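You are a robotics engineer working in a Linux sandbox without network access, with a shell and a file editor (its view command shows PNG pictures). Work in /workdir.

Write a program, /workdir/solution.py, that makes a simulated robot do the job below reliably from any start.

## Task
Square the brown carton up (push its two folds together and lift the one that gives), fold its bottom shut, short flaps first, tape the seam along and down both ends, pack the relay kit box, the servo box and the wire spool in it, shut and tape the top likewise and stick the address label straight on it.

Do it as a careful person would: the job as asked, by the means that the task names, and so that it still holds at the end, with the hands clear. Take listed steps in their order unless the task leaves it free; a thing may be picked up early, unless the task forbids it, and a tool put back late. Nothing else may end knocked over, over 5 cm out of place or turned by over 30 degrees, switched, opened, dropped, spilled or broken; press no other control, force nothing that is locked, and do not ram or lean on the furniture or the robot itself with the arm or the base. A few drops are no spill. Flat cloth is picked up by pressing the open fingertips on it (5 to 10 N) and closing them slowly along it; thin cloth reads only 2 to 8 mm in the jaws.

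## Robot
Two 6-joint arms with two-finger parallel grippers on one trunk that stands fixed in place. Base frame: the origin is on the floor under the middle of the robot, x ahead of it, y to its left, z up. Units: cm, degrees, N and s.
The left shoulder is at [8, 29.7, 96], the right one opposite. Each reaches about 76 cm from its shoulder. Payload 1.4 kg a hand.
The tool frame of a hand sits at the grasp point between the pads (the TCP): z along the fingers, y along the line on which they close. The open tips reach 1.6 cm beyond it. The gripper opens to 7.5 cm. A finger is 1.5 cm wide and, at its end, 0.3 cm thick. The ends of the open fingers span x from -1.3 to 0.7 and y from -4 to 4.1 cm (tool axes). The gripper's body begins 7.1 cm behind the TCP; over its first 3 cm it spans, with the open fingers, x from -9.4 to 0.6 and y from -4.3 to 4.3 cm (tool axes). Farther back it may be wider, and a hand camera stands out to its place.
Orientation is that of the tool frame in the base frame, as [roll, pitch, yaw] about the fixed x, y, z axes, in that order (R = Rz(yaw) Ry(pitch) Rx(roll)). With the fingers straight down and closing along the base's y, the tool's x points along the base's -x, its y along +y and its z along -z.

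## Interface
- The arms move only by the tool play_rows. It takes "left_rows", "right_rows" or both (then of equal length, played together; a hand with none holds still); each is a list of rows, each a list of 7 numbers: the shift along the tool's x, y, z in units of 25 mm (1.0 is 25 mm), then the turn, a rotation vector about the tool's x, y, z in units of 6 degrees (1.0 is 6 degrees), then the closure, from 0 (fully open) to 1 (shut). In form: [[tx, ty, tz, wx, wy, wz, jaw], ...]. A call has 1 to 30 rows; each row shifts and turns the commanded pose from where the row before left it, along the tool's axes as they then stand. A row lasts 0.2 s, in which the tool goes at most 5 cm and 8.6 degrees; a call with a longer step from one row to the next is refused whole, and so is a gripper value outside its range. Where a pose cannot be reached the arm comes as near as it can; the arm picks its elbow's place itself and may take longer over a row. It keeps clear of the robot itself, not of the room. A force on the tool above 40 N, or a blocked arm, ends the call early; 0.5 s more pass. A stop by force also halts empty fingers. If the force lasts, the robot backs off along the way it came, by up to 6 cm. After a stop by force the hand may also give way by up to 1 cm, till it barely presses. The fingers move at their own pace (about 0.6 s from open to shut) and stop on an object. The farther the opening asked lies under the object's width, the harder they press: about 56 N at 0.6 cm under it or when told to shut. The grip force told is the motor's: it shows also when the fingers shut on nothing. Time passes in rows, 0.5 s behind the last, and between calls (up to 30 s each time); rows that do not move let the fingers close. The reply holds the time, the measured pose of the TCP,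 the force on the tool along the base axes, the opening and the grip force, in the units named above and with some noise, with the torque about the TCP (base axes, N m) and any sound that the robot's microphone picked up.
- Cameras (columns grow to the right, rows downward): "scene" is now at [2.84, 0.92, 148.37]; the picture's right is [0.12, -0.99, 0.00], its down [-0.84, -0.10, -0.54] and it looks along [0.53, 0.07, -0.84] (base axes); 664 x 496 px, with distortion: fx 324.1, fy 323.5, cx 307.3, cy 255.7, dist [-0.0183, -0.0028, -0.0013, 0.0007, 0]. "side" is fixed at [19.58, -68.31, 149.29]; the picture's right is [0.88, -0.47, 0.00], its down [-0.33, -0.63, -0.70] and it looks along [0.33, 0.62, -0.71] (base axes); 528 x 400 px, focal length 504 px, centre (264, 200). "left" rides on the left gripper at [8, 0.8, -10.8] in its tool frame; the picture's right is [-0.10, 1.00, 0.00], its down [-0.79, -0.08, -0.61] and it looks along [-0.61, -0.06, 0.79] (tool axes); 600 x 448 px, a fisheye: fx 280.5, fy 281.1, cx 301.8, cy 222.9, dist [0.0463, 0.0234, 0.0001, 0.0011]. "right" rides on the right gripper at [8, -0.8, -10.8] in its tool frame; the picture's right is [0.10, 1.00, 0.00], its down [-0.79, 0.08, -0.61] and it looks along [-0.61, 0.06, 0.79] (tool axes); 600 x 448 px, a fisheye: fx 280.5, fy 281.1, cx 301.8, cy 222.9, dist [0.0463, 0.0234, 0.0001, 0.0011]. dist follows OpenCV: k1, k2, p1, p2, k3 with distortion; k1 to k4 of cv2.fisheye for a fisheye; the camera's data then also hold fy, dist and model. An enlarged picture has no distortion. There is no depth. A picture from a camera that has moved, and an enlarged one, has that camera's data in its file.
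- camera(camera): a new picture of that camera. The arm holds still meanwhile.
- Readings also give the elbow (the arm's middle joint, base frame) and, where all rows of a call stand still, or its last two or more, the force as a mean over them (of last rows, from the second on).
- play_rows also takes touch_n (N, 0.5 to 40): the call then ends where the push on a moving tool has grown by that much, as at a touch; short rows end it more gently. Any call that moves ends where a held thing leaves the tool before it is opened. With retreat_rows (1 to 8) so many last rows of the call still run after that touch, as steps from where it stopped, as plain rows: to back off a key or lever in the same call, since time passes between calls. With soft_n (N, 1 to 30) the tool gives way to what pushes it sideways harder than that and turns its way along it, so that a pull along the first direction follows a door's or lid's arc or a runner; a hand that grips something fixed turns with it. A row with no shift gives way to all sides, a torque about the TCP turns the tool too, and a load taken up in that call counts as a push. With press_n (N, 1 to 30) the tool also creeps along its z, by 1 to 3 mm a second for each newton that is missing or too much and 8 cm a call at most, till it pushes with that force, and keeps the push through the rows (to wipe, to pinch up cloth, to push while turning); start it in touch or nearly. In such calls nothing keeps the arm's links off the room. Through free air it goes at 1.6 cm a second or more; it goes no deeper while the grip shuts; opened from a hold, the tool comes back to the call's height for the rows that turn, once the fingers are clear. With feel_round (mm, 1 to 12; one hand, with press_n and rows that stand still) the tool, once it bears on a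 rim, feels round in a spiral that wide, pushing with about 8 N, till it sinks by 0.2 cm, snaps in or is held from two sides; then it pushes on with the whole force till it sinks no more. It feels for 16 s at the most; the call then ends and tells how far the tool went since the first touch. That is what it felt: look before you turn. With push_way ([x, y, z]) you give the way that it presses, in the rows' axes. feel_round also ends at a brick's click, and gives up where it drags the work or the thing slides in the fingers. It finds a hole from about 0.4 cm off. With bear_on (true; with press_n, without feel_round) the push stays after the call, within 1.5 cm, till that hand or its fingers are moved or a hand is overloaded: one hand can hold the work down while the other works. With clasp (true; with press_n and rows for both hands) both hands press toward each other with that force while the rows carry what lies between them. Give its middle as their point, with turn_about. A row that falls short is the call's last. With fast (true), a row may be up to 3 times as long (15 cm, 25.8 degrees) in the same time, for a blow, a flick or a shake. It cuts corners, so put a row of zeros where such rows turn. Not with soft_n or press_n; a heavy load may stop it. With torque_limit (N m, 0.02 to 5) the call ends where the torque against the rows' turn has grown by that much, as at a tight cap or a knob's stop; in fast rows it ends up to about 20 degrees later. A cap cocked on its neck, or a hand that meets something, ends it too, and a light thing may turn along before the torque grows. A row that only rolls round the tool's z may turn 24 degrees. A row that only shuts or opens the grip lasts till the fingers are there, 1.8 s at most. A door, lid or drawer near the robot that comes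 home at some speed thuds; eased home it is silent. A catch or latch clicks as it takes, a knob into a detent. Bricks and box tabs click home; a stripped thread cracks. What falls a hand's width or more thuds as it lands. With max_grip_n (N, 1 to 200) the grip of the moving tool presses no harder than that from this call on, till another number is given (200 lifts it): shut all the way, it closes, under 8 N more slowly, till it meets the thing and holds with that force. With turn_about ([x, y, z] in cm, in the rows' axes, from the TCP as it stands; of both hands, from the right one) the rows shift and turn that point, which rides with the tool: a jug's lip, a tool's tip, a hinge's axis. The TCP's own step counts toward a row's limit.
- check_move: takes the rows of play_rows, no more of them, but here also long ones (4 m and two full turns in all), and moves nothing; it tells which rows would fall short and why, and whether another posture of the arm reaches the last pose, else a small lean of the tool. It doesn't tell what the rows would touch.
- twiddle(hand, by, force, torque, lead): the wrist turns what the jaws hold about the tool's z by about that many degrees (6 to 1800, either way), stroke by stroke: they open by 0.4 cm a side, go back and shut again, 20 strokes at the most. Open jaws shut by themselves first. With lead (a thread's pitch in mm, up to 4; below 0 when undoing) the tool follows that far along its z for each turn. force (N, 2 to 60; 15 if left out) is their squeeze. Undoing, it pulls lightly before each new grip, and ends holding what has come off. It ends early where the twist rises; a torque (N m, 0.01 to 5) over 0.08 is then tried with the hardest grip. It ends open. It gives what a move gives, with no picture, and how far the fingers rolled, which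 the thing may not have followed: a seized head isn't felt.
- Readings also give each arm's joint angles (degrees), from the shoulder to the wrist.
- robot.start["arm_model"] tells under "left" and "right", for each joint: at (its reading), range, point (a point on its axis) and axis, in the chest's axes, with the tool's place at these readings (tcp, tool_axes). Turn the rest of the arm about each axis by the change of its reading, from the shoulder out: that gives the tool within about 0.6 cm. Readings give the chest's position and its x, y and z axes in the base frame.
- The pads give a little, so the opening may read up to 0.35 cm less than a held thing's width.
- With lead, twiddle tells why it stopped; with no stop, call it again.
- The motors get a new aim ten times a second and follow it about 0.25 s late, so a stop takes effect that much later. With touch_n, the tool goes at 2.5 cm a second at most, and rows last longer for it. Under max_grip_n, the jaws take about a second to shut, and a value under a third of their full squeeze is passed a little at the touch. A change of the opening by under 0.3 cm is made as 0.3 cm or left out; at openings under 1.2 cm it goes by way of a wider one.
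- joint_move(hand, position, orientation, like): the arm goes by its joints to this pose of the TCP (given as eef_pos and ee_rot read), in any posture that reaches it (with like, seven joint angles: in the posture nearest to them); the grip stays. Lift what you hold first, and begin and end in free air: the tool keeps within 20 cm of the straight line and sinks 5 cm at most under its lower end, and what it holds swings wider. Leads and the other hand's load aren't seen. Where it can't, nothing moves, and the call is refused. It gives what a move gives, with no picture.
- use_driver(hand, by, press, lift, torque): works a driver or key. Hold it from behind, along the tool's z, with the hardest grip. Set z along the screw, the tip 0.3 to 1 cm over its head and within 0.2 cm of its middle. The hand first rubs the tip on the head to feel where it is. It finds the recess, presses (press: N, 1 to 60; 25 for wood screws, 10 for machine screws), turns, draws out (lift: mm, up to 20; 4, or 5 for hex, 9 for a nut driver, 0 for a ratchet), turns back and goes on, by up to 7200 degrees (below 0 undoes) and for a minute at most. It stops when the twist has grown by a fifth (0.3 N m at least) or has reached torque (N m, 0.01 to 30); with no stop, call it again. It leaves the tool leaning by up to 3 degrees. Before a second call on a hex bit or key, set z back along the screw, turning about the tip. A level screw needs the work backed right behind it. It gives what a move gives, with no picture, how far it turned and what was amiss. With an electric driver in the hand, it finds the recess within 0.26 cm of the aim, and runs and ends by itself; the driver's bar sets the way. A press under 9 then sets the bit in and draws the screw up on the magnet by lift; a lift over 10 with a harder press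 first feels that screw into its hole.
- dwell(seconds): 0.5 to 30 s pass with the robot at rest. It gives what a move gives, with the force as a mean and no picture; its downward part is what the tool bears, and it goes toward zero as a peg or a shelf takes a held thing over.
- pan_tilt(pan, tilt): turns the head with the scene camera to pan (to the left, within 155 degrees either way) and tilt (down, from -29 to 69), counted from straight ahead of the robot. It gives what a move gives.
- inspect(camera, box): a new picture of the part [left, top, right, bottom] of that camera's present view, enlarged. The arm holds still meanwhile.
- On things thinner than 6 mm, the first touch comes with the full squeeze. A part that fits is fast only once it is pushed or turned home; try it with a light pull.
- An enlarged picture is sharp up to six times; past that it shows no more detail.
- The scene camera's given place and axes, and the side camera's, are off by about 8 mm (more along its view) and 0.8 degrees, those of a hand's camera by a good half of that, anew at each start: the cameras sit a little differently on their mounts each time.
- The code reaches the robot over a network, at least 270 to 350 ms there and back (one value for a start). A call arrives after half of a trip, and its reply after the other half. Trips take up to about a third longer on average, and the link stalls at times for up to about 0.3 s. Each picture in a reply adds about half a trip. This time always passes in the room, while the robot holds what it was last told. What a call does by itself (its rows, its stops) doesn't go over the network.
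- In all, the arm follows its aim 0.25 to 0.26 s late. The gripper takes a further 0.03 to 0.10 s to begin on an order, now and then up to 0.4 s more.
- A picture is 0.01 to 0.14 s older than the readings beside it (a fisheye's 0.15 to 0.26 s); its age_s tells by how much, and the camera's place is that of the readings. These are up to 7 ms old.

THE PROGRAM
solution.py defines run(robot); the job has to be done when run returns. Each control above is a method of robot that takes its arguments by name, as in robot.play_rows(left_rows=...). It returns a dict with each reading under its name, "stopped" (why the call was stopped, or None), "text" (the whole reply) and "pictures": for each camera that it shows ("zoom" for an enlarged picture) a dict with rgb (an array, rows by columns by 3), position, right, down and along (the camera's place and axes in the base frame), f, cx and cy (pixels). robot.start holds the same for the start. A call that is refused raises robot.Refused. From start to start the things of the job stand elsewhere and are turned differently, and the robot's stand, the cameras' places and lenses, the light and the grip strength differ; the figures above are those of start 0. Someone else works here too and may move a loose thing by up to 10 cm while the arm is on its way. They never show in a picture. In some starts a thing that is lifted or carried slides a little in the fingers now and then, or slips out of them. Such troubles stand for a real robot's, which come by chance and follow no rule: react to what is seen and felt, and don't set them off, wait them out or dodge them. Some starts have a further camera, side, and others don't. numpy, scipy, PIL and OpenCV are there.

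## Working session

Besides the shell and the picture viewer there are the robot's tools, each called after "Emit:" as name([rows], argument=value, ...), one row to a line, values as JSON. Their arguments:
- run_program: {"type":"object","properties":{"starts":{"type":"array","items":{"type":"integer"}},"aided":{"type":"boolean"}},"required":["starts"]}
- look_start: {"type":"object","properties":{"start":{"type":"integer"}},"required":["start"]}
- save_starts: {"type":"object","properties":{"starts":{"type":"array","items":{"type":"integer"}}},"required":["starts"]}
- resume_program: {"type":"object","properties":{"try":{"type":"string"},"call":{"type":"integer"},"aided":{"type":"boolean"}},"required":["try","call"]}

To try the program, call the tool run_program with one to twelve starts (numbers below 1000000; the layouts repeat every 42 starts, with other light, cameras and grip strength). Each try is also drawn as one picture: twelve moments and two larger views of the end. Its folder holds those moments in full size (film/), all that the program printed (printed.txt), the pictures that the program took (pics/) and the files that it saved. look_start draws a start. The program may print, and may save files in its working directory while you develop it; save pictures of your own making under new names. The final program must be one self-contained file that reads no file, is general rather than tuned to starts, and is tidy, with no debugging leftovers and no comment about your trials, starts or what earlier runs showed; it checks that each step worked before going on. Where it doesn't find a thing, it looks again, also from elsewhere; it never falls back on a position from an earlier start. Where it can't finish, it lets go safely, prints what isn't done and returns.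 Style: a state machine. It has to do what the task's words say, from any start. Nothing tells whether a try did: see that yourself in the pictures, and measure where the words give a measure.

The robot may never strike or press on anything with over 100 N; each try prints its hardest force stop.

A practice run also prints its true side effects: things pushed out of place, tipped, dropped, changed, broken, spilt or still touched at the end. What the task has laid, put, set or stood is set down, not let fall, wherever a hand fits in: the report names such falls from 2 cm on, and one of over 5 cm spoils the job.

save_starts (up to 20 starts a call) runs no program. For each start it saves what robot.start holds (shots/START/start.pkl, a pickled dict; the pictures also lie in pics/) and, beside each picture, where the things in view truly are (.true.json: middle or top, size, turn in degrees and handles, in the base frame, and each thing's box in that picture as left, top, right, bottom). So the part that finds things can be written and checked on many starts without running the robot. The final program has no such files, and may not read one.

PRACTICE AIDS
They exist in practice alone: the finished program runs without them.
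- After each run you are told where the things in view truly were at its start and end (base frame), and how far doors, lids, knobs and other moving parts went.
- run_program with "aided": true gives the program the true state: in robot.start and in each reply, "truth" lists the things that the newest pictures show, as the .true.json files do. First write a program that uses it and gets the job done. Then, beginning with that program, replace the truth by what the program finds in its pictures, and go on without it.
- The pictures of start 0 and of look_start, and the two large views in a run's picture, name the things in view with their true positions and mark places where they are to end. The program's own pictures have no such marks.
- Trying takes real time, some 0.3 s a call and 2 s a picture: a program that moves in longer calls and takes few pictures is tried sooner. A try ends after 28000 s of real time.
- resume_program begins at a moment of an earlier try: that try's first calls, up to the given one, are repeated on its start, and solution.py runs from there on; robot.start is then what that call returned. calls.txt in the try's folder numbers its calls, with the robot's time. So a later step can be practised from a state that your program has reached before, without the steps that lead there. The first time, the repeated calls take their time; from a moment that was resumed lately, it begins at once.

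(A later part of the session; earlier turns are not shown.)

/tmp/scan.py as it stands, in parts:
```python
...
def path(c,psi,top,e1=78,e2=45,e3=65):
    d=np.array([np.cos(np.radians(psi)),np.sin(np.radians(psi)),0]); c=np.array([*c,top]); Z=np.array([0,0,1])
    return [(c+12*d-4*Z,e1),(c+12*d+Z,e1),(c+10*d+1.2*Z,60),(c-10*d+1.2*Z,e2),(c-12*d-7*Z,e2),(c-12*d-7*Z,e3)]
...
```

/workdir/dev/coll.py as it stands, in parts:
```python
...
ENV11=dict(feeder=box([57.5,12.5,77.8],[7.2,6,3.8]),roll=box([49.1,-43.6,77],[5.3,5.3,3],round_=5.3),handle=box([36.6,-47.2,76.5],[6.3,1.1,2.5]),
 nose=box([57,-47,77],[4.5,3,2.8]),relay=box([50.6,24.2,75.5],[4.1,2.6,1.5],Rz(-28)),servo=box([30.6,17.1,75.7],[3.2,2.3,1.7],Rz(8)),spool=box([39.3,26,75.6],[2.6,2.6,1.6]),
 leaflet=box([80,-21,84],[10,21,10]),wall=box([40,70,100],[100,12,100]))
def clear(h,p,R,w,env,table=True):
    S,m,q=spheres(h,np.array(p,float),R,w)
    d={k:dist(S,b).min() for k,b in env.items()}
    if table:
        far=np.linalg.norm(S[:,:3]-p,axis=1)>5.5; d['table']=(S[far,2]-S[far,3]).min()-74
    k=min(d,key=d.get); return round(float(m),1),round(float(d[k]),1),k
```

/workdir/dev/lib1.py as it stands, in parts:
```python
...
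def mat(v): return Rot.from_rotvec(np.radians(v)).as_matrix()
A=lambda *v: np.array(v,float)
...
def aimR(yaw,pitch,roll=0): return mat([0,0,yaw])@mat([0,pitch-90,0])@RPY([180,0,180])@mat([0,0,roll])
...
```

View /workdir/view/m.png

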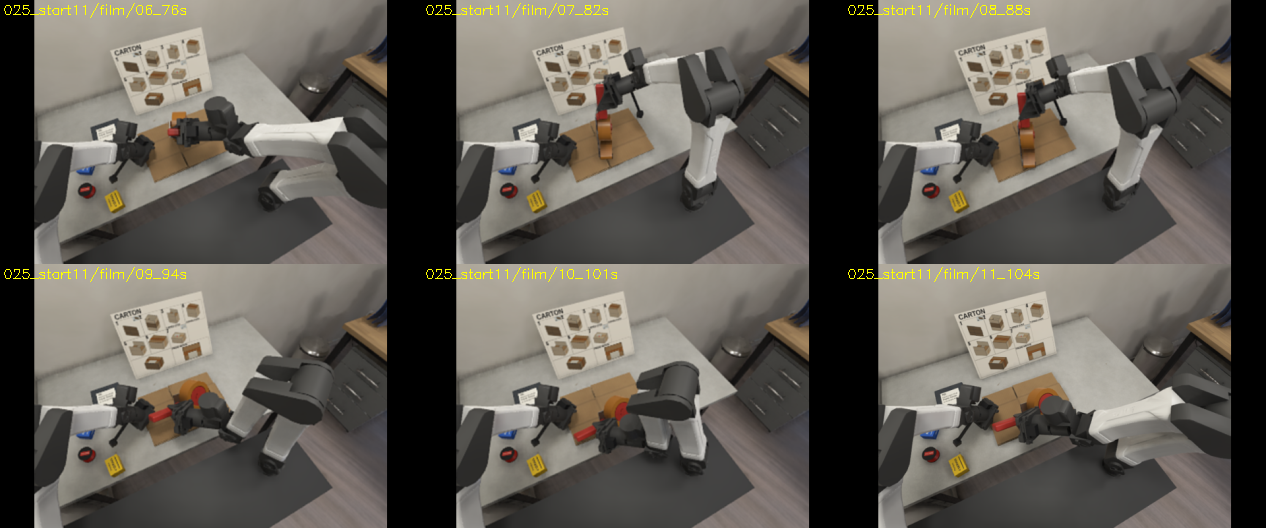

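```bash
cd /workdir; cat >> dev/lib1.py <<'E'
def claspR(h,side,pit,roll=0):
    sg=1 if h=='left' else -1
    return mat([0,pit,0])@mat([0,0,-sg*side])@aimR(0,0)@mat([0,0,sg*roll])
def clasp(h,c,yaw,half,side,pit,roll=0):
    sg=1 if h=='left' else -1; F=mat([0,0,yaw]); R=F@claspR(h,side,pit,roll)
    return A(*c)+F@Y*sg*half-R@TIP,R
E
cat > /tmp/s3.py <<'E'
import sys; sys.path.insert(0,'/workdir/dev')
from lib1 import *
from coll import *
for c0,yaw0,c1,yaw1 in (((42.5,-8.2,81.8),-15,(42,-12,86.6),0),((42.5,-8.2,81.8),-15,(42,-12,86.6),40)):
 for side in (35,50):
  for roll in (0,90,-90):
   for p0 in (25,35,45):
    o=[]
    for h in HH:
        o+=[clear(h,*clasp(h,c0,yaw0,10.9,side,p0,roll),0,ENV11),clear(h,*clasp(h,np.add(c1,[0,0,3]),yaw1,10.9,side,p0+90,roll),0,ENV11)[0]]
    if min(o[0][0],o[1],o[2][0],o[3])>-10: print(yaw1,side,roll,p0,o)
E
python3 /tmp/s3.py
```

```text
0 50 0 45 [(40.7, 2.7, 'servo'), -8.0, (20.1, 5.7, 'table'), -1.6]
```

```bash
cd /workdir && ls && ls runs | tail -5 && cat dev/lib1.py
```

```text
dev
pics
runs
shots
solution.py
start0
tools
view
021_start11
022_start11
023_start11
024_start11
025_start11
import numpy as np, pickle, sys, os, re, glob
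from scipy.spatial.transform import Rotation as Rot
sys.path.insert(0,'/workdir/tools')
from kin import ik, RPY, frame, chain, jac, LIM
import cam as _cam
np.set_printoptions(precision=2,suppress=True,linewidth=170)
def rv(R): return np.degrees(Rot.from_matrix(R).as_rotvec())
def mat(v): return Rot.from_rotvec(np.radians(v)).as_matrix()
A=lambda *v: np.array(v,float)
X,Y,Z=np.eye(3); TIP=A(0,0,1.6); HH=('left','right')
KP=A(280,280,280,13.5,13.5,13.5)
def startno():
    m=re.search(r'start(\d+)',os.getcwd()); return int(m.group(1)) if m else 0
def variant(): return startno()//42
def sig(r): return np.r_[r['time_s']/5,r['left_eef_pos'],r['right_eef_pos'],r['left_grip_width'],r['right_grip_width']]
def lerp(a,b,n): 
    w=rv(a[1].T@b[1]); return [(a[0]+(b[0]-a[0])*k/n,a[1]@mat(w*k/n)) for k in range(1,n+1)]
def nsteps(a,b,step,turn): return max(1,int(np.ceil(max(np.linalg.norm(b[0]-a[0])/step,np.linalg.norm(rv(a[1].T@b[1]))/turn))))
class Bot:
    def __init__(s,robot):
        s.robot=robot; s.r=robot.start; s.mem={}
        s.cmd={h:s.pose(h) for h in HH}
        s.jaw={h:(1.0 if s.r[h+'_grip_force']>3 else float(np.clip(1-s.r[h+'_grip_width']/7.5,0,1))) for h in HH}
        if s.r['time_s']>0:
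            best=(.6,None)
            for f in glob.glob('/workdir/runs/*_start%d/state.pkl'%startno()):
                with open(f,'rb') as fh:
                    while True:
                        try: e=pickle.load(fh)
                        except EOFError: break
                        d=np.abs(e[0]-sig(s.r)).max()
                        if d<=best[0]: best=(d,e)
            if best[1]: s.cmd,s.jaw,s.mem=best[1][1:]
            else: print('NO SAVED STATE')
    def save(s):
        with open('state.pkl','ab') as f: pickle.dump((sig(s.r),dict(s.cmd),dict(s.jaw),dict(s.mem)),f)
    def pose(s,h): return np.array(s.r[h+'_eef_pos']),RPY(s.r[h+'_ee_rot'])
    def tip(s,h,at=TIP): p,R=s.pose(h); return p+R@at
    def line(s,h,*poses,step=2.5,turn=6,n=None):
        a=s.cmd[h]; out=[]
        for p,R in poses:
            b=(a[0] if p is None else np.array(p,float),a[1] if R is None else R)
            out+=lerp(a,b,n or nsteps(a,b,step,turn)); a=b
        return out
    def jline(s,h,*poses,step=4,turn=8):
        a=s.cmd[h]; out=[]
        for b in poses:
            b=(np.array(b[0],float),b[1]); q0,q1=ik(h,*a)[0],ik(h,*b)[0]; n=nsteps(a,b,step,turn)
            while True:
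                P=[a]+[chain(h,q0+(q1-q0)*k/n)[2:] for k in range(1,n+1)]
                if all(nsteps(u,v,step,turn)==1 for u,v in zip(P,P[1:])): break
                n+=1
            out+=P[1:]; a=b
        return out
    def play(s,left=None,right=None,jl=None,jr=None,**kw):
        n=max(len(left or []),len(right or [])); a={}; paths={}
        for h,path,j in (('left',left,jl),('right',right,jr)):
            if not path: continue
            path=list(path)+[path[-1]]*(n-len(path)); p,R=s.cmd[h]; out=[]; paths[h]=[s.cmd[h]]+path
            m=min(ik(h,*x)[1] for x in path)
            if m<1: print('MARGIN',h,round(float(m),1))
            for k,(p2,R2) in enumerate(path):
                jj=s.jaw[h] if j is None else (j[min(k,len(j)-1)] if np.ndim(j) else j)
                out.append([*map(float,R.T@(p2-p)/2.5),*map(float,rv(R.T@R2)/6),float(jj)]); p,R=p2,R2
            a[h+'_rows']=out; s.cmd[h]=(p,R); s.jaw[h]=out[-1][6]
        for k in range(0,n,30):
            s.r=s.robot.play_rows(**{x:v[k:k+30] for x,v in a.items()},**kw); st=s.r['stopped']
            short=[l for l in s.r['text'].split('\n') if 'short' in l or 'reach' in l]
            if short: print('SHORT',short[0][:250])
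            if st or short:
                if st and 'as was asked' not in st: print('STOP',st[:110])
                for h in paths:
                    if st and 'on the row' in st:
                        row=k+int(re.search(r'row (\d+)',st).group(1)); u,v=paths[h][max(0,row-4)],paths[h][min(row,n)]; d=v[0]-u[0]
                        t=((s.pose(h)[0]-u[0])@d)/max(d@d,1e-9); s.cmd[h]=(u[0]+t*d,paths[h][min(row,n)][1])
                    else: s.cmd[h]=s.pose(h)
                break
        s.save(); return s.r
    def go(s,h,p=None,R=None,jaw=None,step=2.5,turn=6,n=None,**kw):
        return s.play(**{h:s.line(h,(p,R),step=step,turn=turn,n=n),'j'+h[0]:jaw},**kw)
    def jgo(s,h,*poses,jaw=None,**kw): return s.play(**{h:s.jline(h,*poses),'j'+h[0]:jaw},**kw)
    def rel(s,h,d,**kw): return s.go(h,s.cmd[h][0]+A(*d),**kw)
    def touch(s,h,d,N=8,step=.3): return s.rel(h,d,step=step,touch_n=N)
    def show(s,tag,hands=HH):
        for h in ([hands] if isinstance(hands,str) else hands):
            p,R=s.pose(h); c,C=s.cmd[h]
            print(tag,h[0],'t=%.0f'%s.r['time_s'],p,'err',p-c,rv(R@C.T).round(1),'F',s.r[h+'_force'],'w',s.r[h+'_grip_width'])
    def extra(s):
        for l in s.r['text'].split('\n'):
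            if l.split(':')[0] not in ('time_s','chest position','chest axes','head pan, tilt') and not l.startswith(('left_','right_')): print('  |',l[:200])
def tr(b,tag,cams=('scene',),full=()):
    T={}
    for c in cams:
        for t in b.robot.camera(camera=c).get('truth',[]): T[t['name']]=t
    s=tag
    for n,t in sorted(T.items()):
        if 'now' in t and abs(t['now'])>1.5 and n not in('brown carton back wall',): s+=' %s:%.0f'%(''.join(w[0] for w in n.split()[2:]),t['now'])
    c=T.get('brown carton')
    if c: s+=' C %s yaw %s tilt %s'%(c['centre'],c['yaw'],c['tilt'])
    known=('brown carton','relay','servo','wire','address','label f','leaflet','red tape gun')
    for n,t in T.items():
        if not n.startswith(known) or (full and n.startswith(full)): s+='\n     '+' '.join(str(v) for k,v in t.items() if k not in('box','size'))
    print(s); return T
def ff(h,p,R,f,at=TIP):
    q,_=ik(h,p,R); w=np.r_[f,np.cross(R@np.array(at)/100,f)]
    return chain(h,q+np.degrees(jac(h,q).T@w/KP))[2:]
def aimR(yaw,pitch,roll=0): return mat([0,0,yaw])@mat([0,pitch-90,0])@RPY([180,0,180])@mat([0,0,roll])
def aim(tip,yaw,pitch,roll=0):
    R=aimR(yaw,pitch,roll); return np.array(tip)-R@TIP,R
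def zoom(b,c,P,rad):
    pic=b.robot.camera(camera=c)['pictures'][c]
    u=_cam.project(pic,np.array(P,float)); r=rad*pic['f']/np.linalg.norm(np.array(P)-pic['position']); Hh,W=pic['rgb'].shape[:2]
    bx=[max(0,u[0]-r),max(0,u[1]-r*.75),min(W,u[0]+r),min(Hh,u[1]+r*.75)]
    return b.robot.inspect(camera=c,box=[int(v) for v in bx])
def gunG(psi,e): return mat([0,0,psi])@mat([0,e,0])@np.array([[1,0,0],[0,0,1],[0,-1,0.]]).T
def gripR(beta,flip=1):
    s,c=np.sin(np.radians(beta)),np.cos(np.radians(beta)); z=np.array([s,0,-c]); y=np.array([0,flip,0.]); return np.c_[np.cross(y,z),y,z]
def gun(roller,psi,e,beta=20,flip=-1,ug=3.):
    G=gunG(psi,e); return np.array(roller)+G@np.array([ug-23.45,2.2,0]),G@gripR(beta,flip)
def dq(b,h): return ik(h,*b.cmd[h])[0]-ik(h,*b.pose(h))[0]
def gunpose(T):
    t=T['red tape gun']; d=np.array(t['centre'])-t['handles'][0]; e=np.degrees(np.arctan2(-d[2],np.hypot(d[0],d[1])))+10.8
    G=gunG(t['yaw'],e); return np.array(t['handles'][0])+G@A(23.45,-2.2,0),t['yaw'],round(e),t['tilt']
def claspR(h,side,pit,roll=0):
    sg=1 if h=='left' else -1
    return mat([0,pit,0])@mat([0,0,-sg*side])@aimR(0,0)@mat([0,0,sg*roll])
def clasp(h,c,yaw,half,side,pit,roll=0):
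    sg=1 if h=='left' else -1; F=mat([0,0,yaw]); R=F@claspR(h,side,pit,roll)
    return A(*c)+F@Y*sg*half-R@TIP,R
```

```bash
cd /workdir && cat solution.py && cat tools/kin.py && cat dev/coll.py && cat tools/cam.py && nproc && free -g
```

```text
import sys; sys.path.insert(0,'/workdir/dev')
from lib1 import *
def run(robot):
    b=Bot(robot); d=mat([0,0,-20])@X
    def rep(tag,pic=True):
        T={t['name']:t for t in robot.camera(camera='side')['truth']}; g=gunpose(T)
        print(tag,g,'dq',dq(b,'right'),b.r['right_force'],b.r['right_torque'],[n for n in T if 'tape' in n and 'gun' not in n])
        if pic:
            pc=robot.start['pictures']['side'] if 0 else None
            zoom(b,'side',g[0]+[1,0,1],7)
    rep('start',0)
    b.rel('right',[0,0,-3.5],step=.7); b.rel('right',-2*d,step=.5); rep('hard')
    b.rel('right',[0,0,10]); b.go('right',n=3); rep('free',0)
    for e in (85,20):
        P=A(52,-17,75.3) if e>50 else A(56,-15,74.5)
        b.jgo('right',gun(P+[0,0,8],-20,e)); b.go('right',n=2); rep('free',0)
        p,R=gun(P,-20,e); b.go('right',*ff('right',p,R,[0,0,-10],R.T@(P-p)),step=1.5); b.go('right',n=2); rep('on',0)
        b.rel('right',-4*d,step=.7); rep('e%d'%e)
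        b.rel('right',[0,0,9])
import numpy as np
from scipy.spatial.transform import Rotation as Rot
LIM=np.array([[-148,173],[-88,118],[2,175],[-88,88],[2,178],[-118,118]],float)
def ik(hand,p,R):
    """joint angles [q1,q2,q4,q5,q6,q7] and least margin to limits"""
    sg=1 if hand=='left' else -1
    z=R[:,2]; x=R[:,0]
    w=np.array(p,float)-4.4*x-16.63*z-np.array([6,30*sg,96])
    yaw=np.arctan2(w[1],w[0]); er=np.array([np.cos(yaw),np.sin(yaw),0]); et=np.array([-er[1],er[0],0])
    zr,zt,zz=z@er,z@et,z[2]
    pit=np.arctan2(-zz,zr)
    side=np.degrees(np.arcsin(np.clip(zt,-1,1)))
    r=np.hypot(w[0],w[1])-2-7.4*np.cos(pit); h=w[2]+7.4*np.sin(pit)
    d=np.hypot(r,h); L1=26.4; L2=np.hypot(24.5,6); off=np.arctan2(6,24.5)
    c=(d*d-L1*L1-L2*L2)/(2*L1*L2)
    if abs(c)>1: return None,-(d-L1-L2)*5-1 if c>1 else -50
    e=np.arccos(c)
    q2=np.arctan2(r,h)-np.arctan2(L2*np.sin(e),L1+L2*np.cos(e))
    q4=e+off
    q5=np.pi/2+pit-q2-q4
    q5=(q5+np.pi)%(2*np.pi)-np.pi
    u=np.cos(pit)*er-np.sin(pit)*np.array([0,0,1.]); x0=-np.sin(pit)*er-np.cos(pit)*np.array([0,0,1.])
    y0=np.cross(z,x0)
    roll=np.degrees(np.arctan2(x@y0,x@x0))
    q=np.array([-sg*np.degrees(yaw),np.degrees(q2),np.degrees(q4),np.degrees(q5),90+sg*side,-sg*roll])
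    return q,np.min(np.minimum(q-LIM[:,0],LIM[:,1]-q))
def RPY(r): return Rot.from_euler('xyz',r,degrees=True).as_matrix()
def frame(z,x):
    z=np.array(z,float); z/=np.linalg.norm(z); x=np.array(x,float); x=x-z*(x@z); x/=np.linalg.norm(x)
    return np.c_[x,np.cross(z,x),z]
if __name__=='__main__':
    import pickle
    np.set_printoptions(precision=1,suppress=True)
    for s in (0,9):
        st=pickle.load(open(f'shots/{s}/start.pkl','rb'))
        for h in ('left','right'):
            print(ik(h,st[h+'_eef_pos'],RPY(st[h+'_ee_rot'])),st[h+'_joint angles'])
    D=RPY([180,0,180])
    for z in (75,85,95,100,105):
        print(z,[r for r in range(0,80,2) if ik('left',[6+r,30,z],D)[1]>0][::1][:1],[r for r in range(0,80,1) if ik('left',[6+r,30,z],D)[1]>0][-1:])
    for pit in (0,15,30,45,60,75):
        R=frame([np.cos(np.radians(pit)),0,-np.sin(np.radians(pit))],[0,0,-1])
        print('pitch',pit,[(z,(lambda l:(l[0],l[-1]) if l else None)([r for r in range(20,90,1) if ik('left',[6+r,30,z],R)[1]>0])) for z in (76,82,90,100,110)])
def chain(hand,q):
    """joint points, axes, TCP, tool axes"""
    sg=1 if hand=='left' else -1; q=np.radians(q); Z=np.array([0,0,1.])
    yaw=-sg*q[0]; er=np.array([np.cos(yaw),np.sin(yaw),0]); et=np.cross(Z,er)
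    base=np.array([6,30*sg,96.]); sh=base+2*er; el=sh+26.4*(np.sin(q[1])*er+np.cos(q[1])*Z)
    a=q[1]+q[2]; w5=el+24.5*(np.sin(a)*er+np.cos(a)*Z)+6*(-np.cos(a)*er+np.sin(a)*Z)
    pit=a+q[3]-np.pi/2; u=np.cos(pit)*er-np.sin(pit)*Z; up=np.sin(pit)*er+np.cos(pit)*Z
    w6=w5+7.4*u; side=sg*(q[4]-np.pi/2); z=np.cos(side)*u+np.sin(side)*et; roll=-sg*q[5]
    x=-np.cos(roll)*up+np.sin(roll)*np.cross(z,-up)
    return np.array([base,sh,el,w5,w6,w6]),np.array([-sg*Z,et,et,et,sg*up,-sg*z]),w6+16.63*z+4.4*x,np.c_[x,np.cross(z,x),z]
def jac(hand,q):
    P,A,p,R=chain(hand,q); return np.vstack([np.cross(A,p-P).T/100,A.T])
import numpy as np
from kin import ik
def _hand():
    fing=[]
    for z,x0,t in ((1.6,-.6,.3),(.8,-1.3,.5),(0,-1.9,.7),(-1,-2.7,1.1),(-2,-3.5,1.5),(-3.2,-4.6,2.),(-4.3,-6.5,2.4),(-5,-9.1,2.7),(-6.5,-9.1,3.)):
        for x in np.linspace(x0,.9,max(2,int((.9-x0)/1.5)+2)):
            fing+=[(x,0,z),(x,t,z)]
    body=[(x,y,z,0) for x in np.linspace(-9.3,1,5) for y in np.linspace(-4.4,4.4,5) for z in (-6,-8.8)]
    body+=[(-4.2,0,z,2.9) for z in (-10,-12.5,-15,-17.5)]+[(-7.7,0,-9.5,1.8)]
    body+=[(x,0,-12.2,.7) for x in (0,1.5,3,4.5,6)]+[(9,0,-12,1.9)]
    return np.array(fing),np.array(body,float)
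FING,BODY=_hand()
def spheres(h,p,R,w):
    f=np.vstack([FING*[1,s,1]+[0,s*w/2,0] for s in (1,-1)])
    S=np.vstack([np.c_[f,np.zeros(len(f))],BODY]); S[:,:3]=S[:,:3]@R.T+p
    q,m=ik(h,p,R)
    if q is None: return S,m,None
    sg=1 if h=='left' else -1; yaw=-sg*np.radians(q[0]); er=np.array([np.cos(yaw),np.sin(yaw),0]); Z=np.array([0,0,1.]); et=np.cross(Z,er)
    sh=np.array([6,30*sg,96.])+2*er; a=np.radians(q[1]); el=sh+26.4*(np.sin(a)*er+np.cos(a)*Z)
    pit=np.radians(q[1]+q[2]+q[3]-90); u=np.cos(pit)*er-np.sin(pit)*Z; up=np.sin(pit)*er+np.cos(pit)*Z
    w6=p-4.4*R[:,0]-16.63*R[:,2]; w5=w6-7.4*u
    a=np.radians(q[1]+q[2]); f0=el+6*(-np.cos(a)*er+np.sin(a)*Z)
    L=[(*(w6+k*up),3.2) for k in (4,7)]+[(*(w5+k*et),3.3) for k in (-1.5,1.5)]+[(*(w5+4*u+5*up),3)]
    L+=[(*(f0+(w5-f0)*k),3.5) for k in np.linspace(0,.85,6)]+[(*(sh+(el-sh)*k),4.2) for k in np.linspace(0,1,6)]
    return np.vstack([S,L]),m,q
def box(c,half,R=np.eye(3),round_=0): return (np.array(c,float),np.array(half,float),R,round_)
def dist(S,b):
    c,half,R,rd=b; d=np.abs((S[:,:3]-c)@R)-half
    if rd: d=np.c_[np.hypot(*np.maximum(d[:,:2]+rd,0).T)-rd,d[:,2]]
    return (np.linalg.norm(np.maximum(d,0),axis=1)+np.minimum(d.max(1),0)-S[:,3])
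def Rz(a):
    c,s=np.cos(np.radians(a)),np.sin(np.radians(a)); return np.array([[c,-s,0],[s,c,0],[0,0,1]])
ENV11=dict(feeder=box([57.5,12.5,77.8],[7.2,6,3.8]),roll=box([49.1,-43.6,77],[5.3,5.3,3],round_=5.3),handle=box([36.6,-47.2,76.5],[6.3,1.1,2.5]),
 nose=box([57,-47,77],[4.5,3,2.8]),relay=box([50.6,24.2,75.5],[4.1,2.6,1.5],Rz(-28)),servo=box([30.6,17.1,75.7],[3.2,2.3,1.7],Rz(8)),spool=box([39.3,26,75.6],[2.6,2.6,1.6]),
 leaflet=box([80,-21,84],[10,21,10]),wall=box([40,70,100],[100,12,100]))
def clear(h,p,R,w,env,table=True):
    S,m,q=spheres(h,np.array(p,float),R,w)
    d={k:dist(S,b).min() for k,b in env.items()}
    if table:
        far=np.linalg.norm(S[:,:3]-p,axis=1)>5.5; d['table']=(S[far,2]-S[far,3]).min()-74
    k=min(d,key=d.get); return round(float(m),1),round(float(d[k]),1),k
import numpy as np, cv2, json
def load(f):
    c=json.load(open(f[:-4]+'.json')); c['rgb']=cv2.imread(f)[:,:,::-1].copy()
    return c
def axes(c): return np.array([c['right'],c['down'],c['along']],float)
def project(c,P):
    P=np.asarray(P,float); v=(P-np.array(c['position']))@axes(c).T
    x,y,z=v[...,0],v[...,1],v[...,2]; m=c.get('model')
    if m=='fisheye':
        r=np.hypot(x,y); t=np.arctan2(r,z); k=c['dist']; t2=t*t
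        s=t*(1+t2*(k[0]+t2*(k[1]+t2*(k[2]+t2*k[3]))))/np.maximum(r,1e-9); a,b=x*s,y*s
    else:
        z=np.maximum(z,1e-3); a,b=x/z,y/z
        if m=='radial':
            k1,k2,p1,p2,k3=c['dist']; r2=np.minimum(a*a+b*b,4); s=1+r2*(k1+r2*(k2+r2*k3))
            a,b=a*s+2*p1*a*b+p2*(r2+2*a*a),b*s+p1*(r2+2*b*b)+2*p2*a*b
    return np.stack([c['f']*a+c['cx'],c.get('fy',c['f'])*b+c['cy']],-1)
def rays(c,uv):
    uv=np.asarray(uv,float); a=(uv[...,0]-c['cx'])/c['f']; b=(uv[...,1]-c['cy'])/c.get('fy',c['f']); m=c.get('model')
    if m=='fisheye':
        d=np.hypot(a,b); t=d.copy(); k=c['dist']
        for _ in range(12):
            t2=t*t; t=0.5*t+0.5*d/(1+t2*(k[0]+t2*(k[1]+t2*(k[2]+t2*k[3]))))
        s=np.sin(t)/np.maximum(d,1e-9); v=np.stack([a*s,b*s,np.cos(t)],-1)
    else:
        x,y=a,b
        if m=='radial':
            k1,k2,p1,p2,k3=c['dist']
            for _ in range(6):
                r2=x*x+y*y; s=1+r2*(k1+r2*(k2+r2*k3))
                x,y=(a-2*p1*x*y-p2*(r2+2*x*x))/s,(b-p1*(r2+2*y*y)-2*p2*x*y)/s
        v=np.stack([x,y,np.ones_like(x)],-1)
    v=v@axes(c); return v/np.linalg.norm(v,axis=-1,keepdims=True)
def onplane(c,uv,z):
    d=rays(c,uv); o=np.array(c['position']); return o+d*((z-o[2])/d[...,2])[...,None]
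def ortho(c,z,x0,x1,y0,y1,ppc=20,grid=True):
    xs=np.arange(x1,x0,-1/ppc); ys=np.arange(y1,y0,-1/ppc)
    X,Y=np.meshgrid(xs,ys,indexing='ij'); uv=project(c,np.stack([X,Y,np.full_like(X,z)],-1)).astype(np.float32)
    im=cv2.remap(c['rgb'],uv[...,0],uv[...,1],cv2.INTER_LINEAR)[:,:,::-1].copy()
    if grid:
        g=grid if grid>1 else 2
        for x in range(int(np.ceil(x0/g))*g,int(x1)+1,g):
            r=int((x1-x)*ppc); cv2.putText(im,str(x),(0,r+4),0,0.35,(0,255,255),1)
            for y in range(int(np.ceil(y0/g))*g,int(y1)+1,g): cv2.circle(im,(int((y1-y)*ppc),r),1,(255,255,0),-1)
        for y in range(int(np.ceil(y0/g))*g,int(y1)+1,g): cv2.putText(im,str(y),(int((y1-y)*ppc)-8,10),0,0.35,(0,255,255),1)
    return im
2
               total        used        free      shared  buff/cache   available
Mem:               3           0           3           0           0           3
Swap:              0           0           0
```

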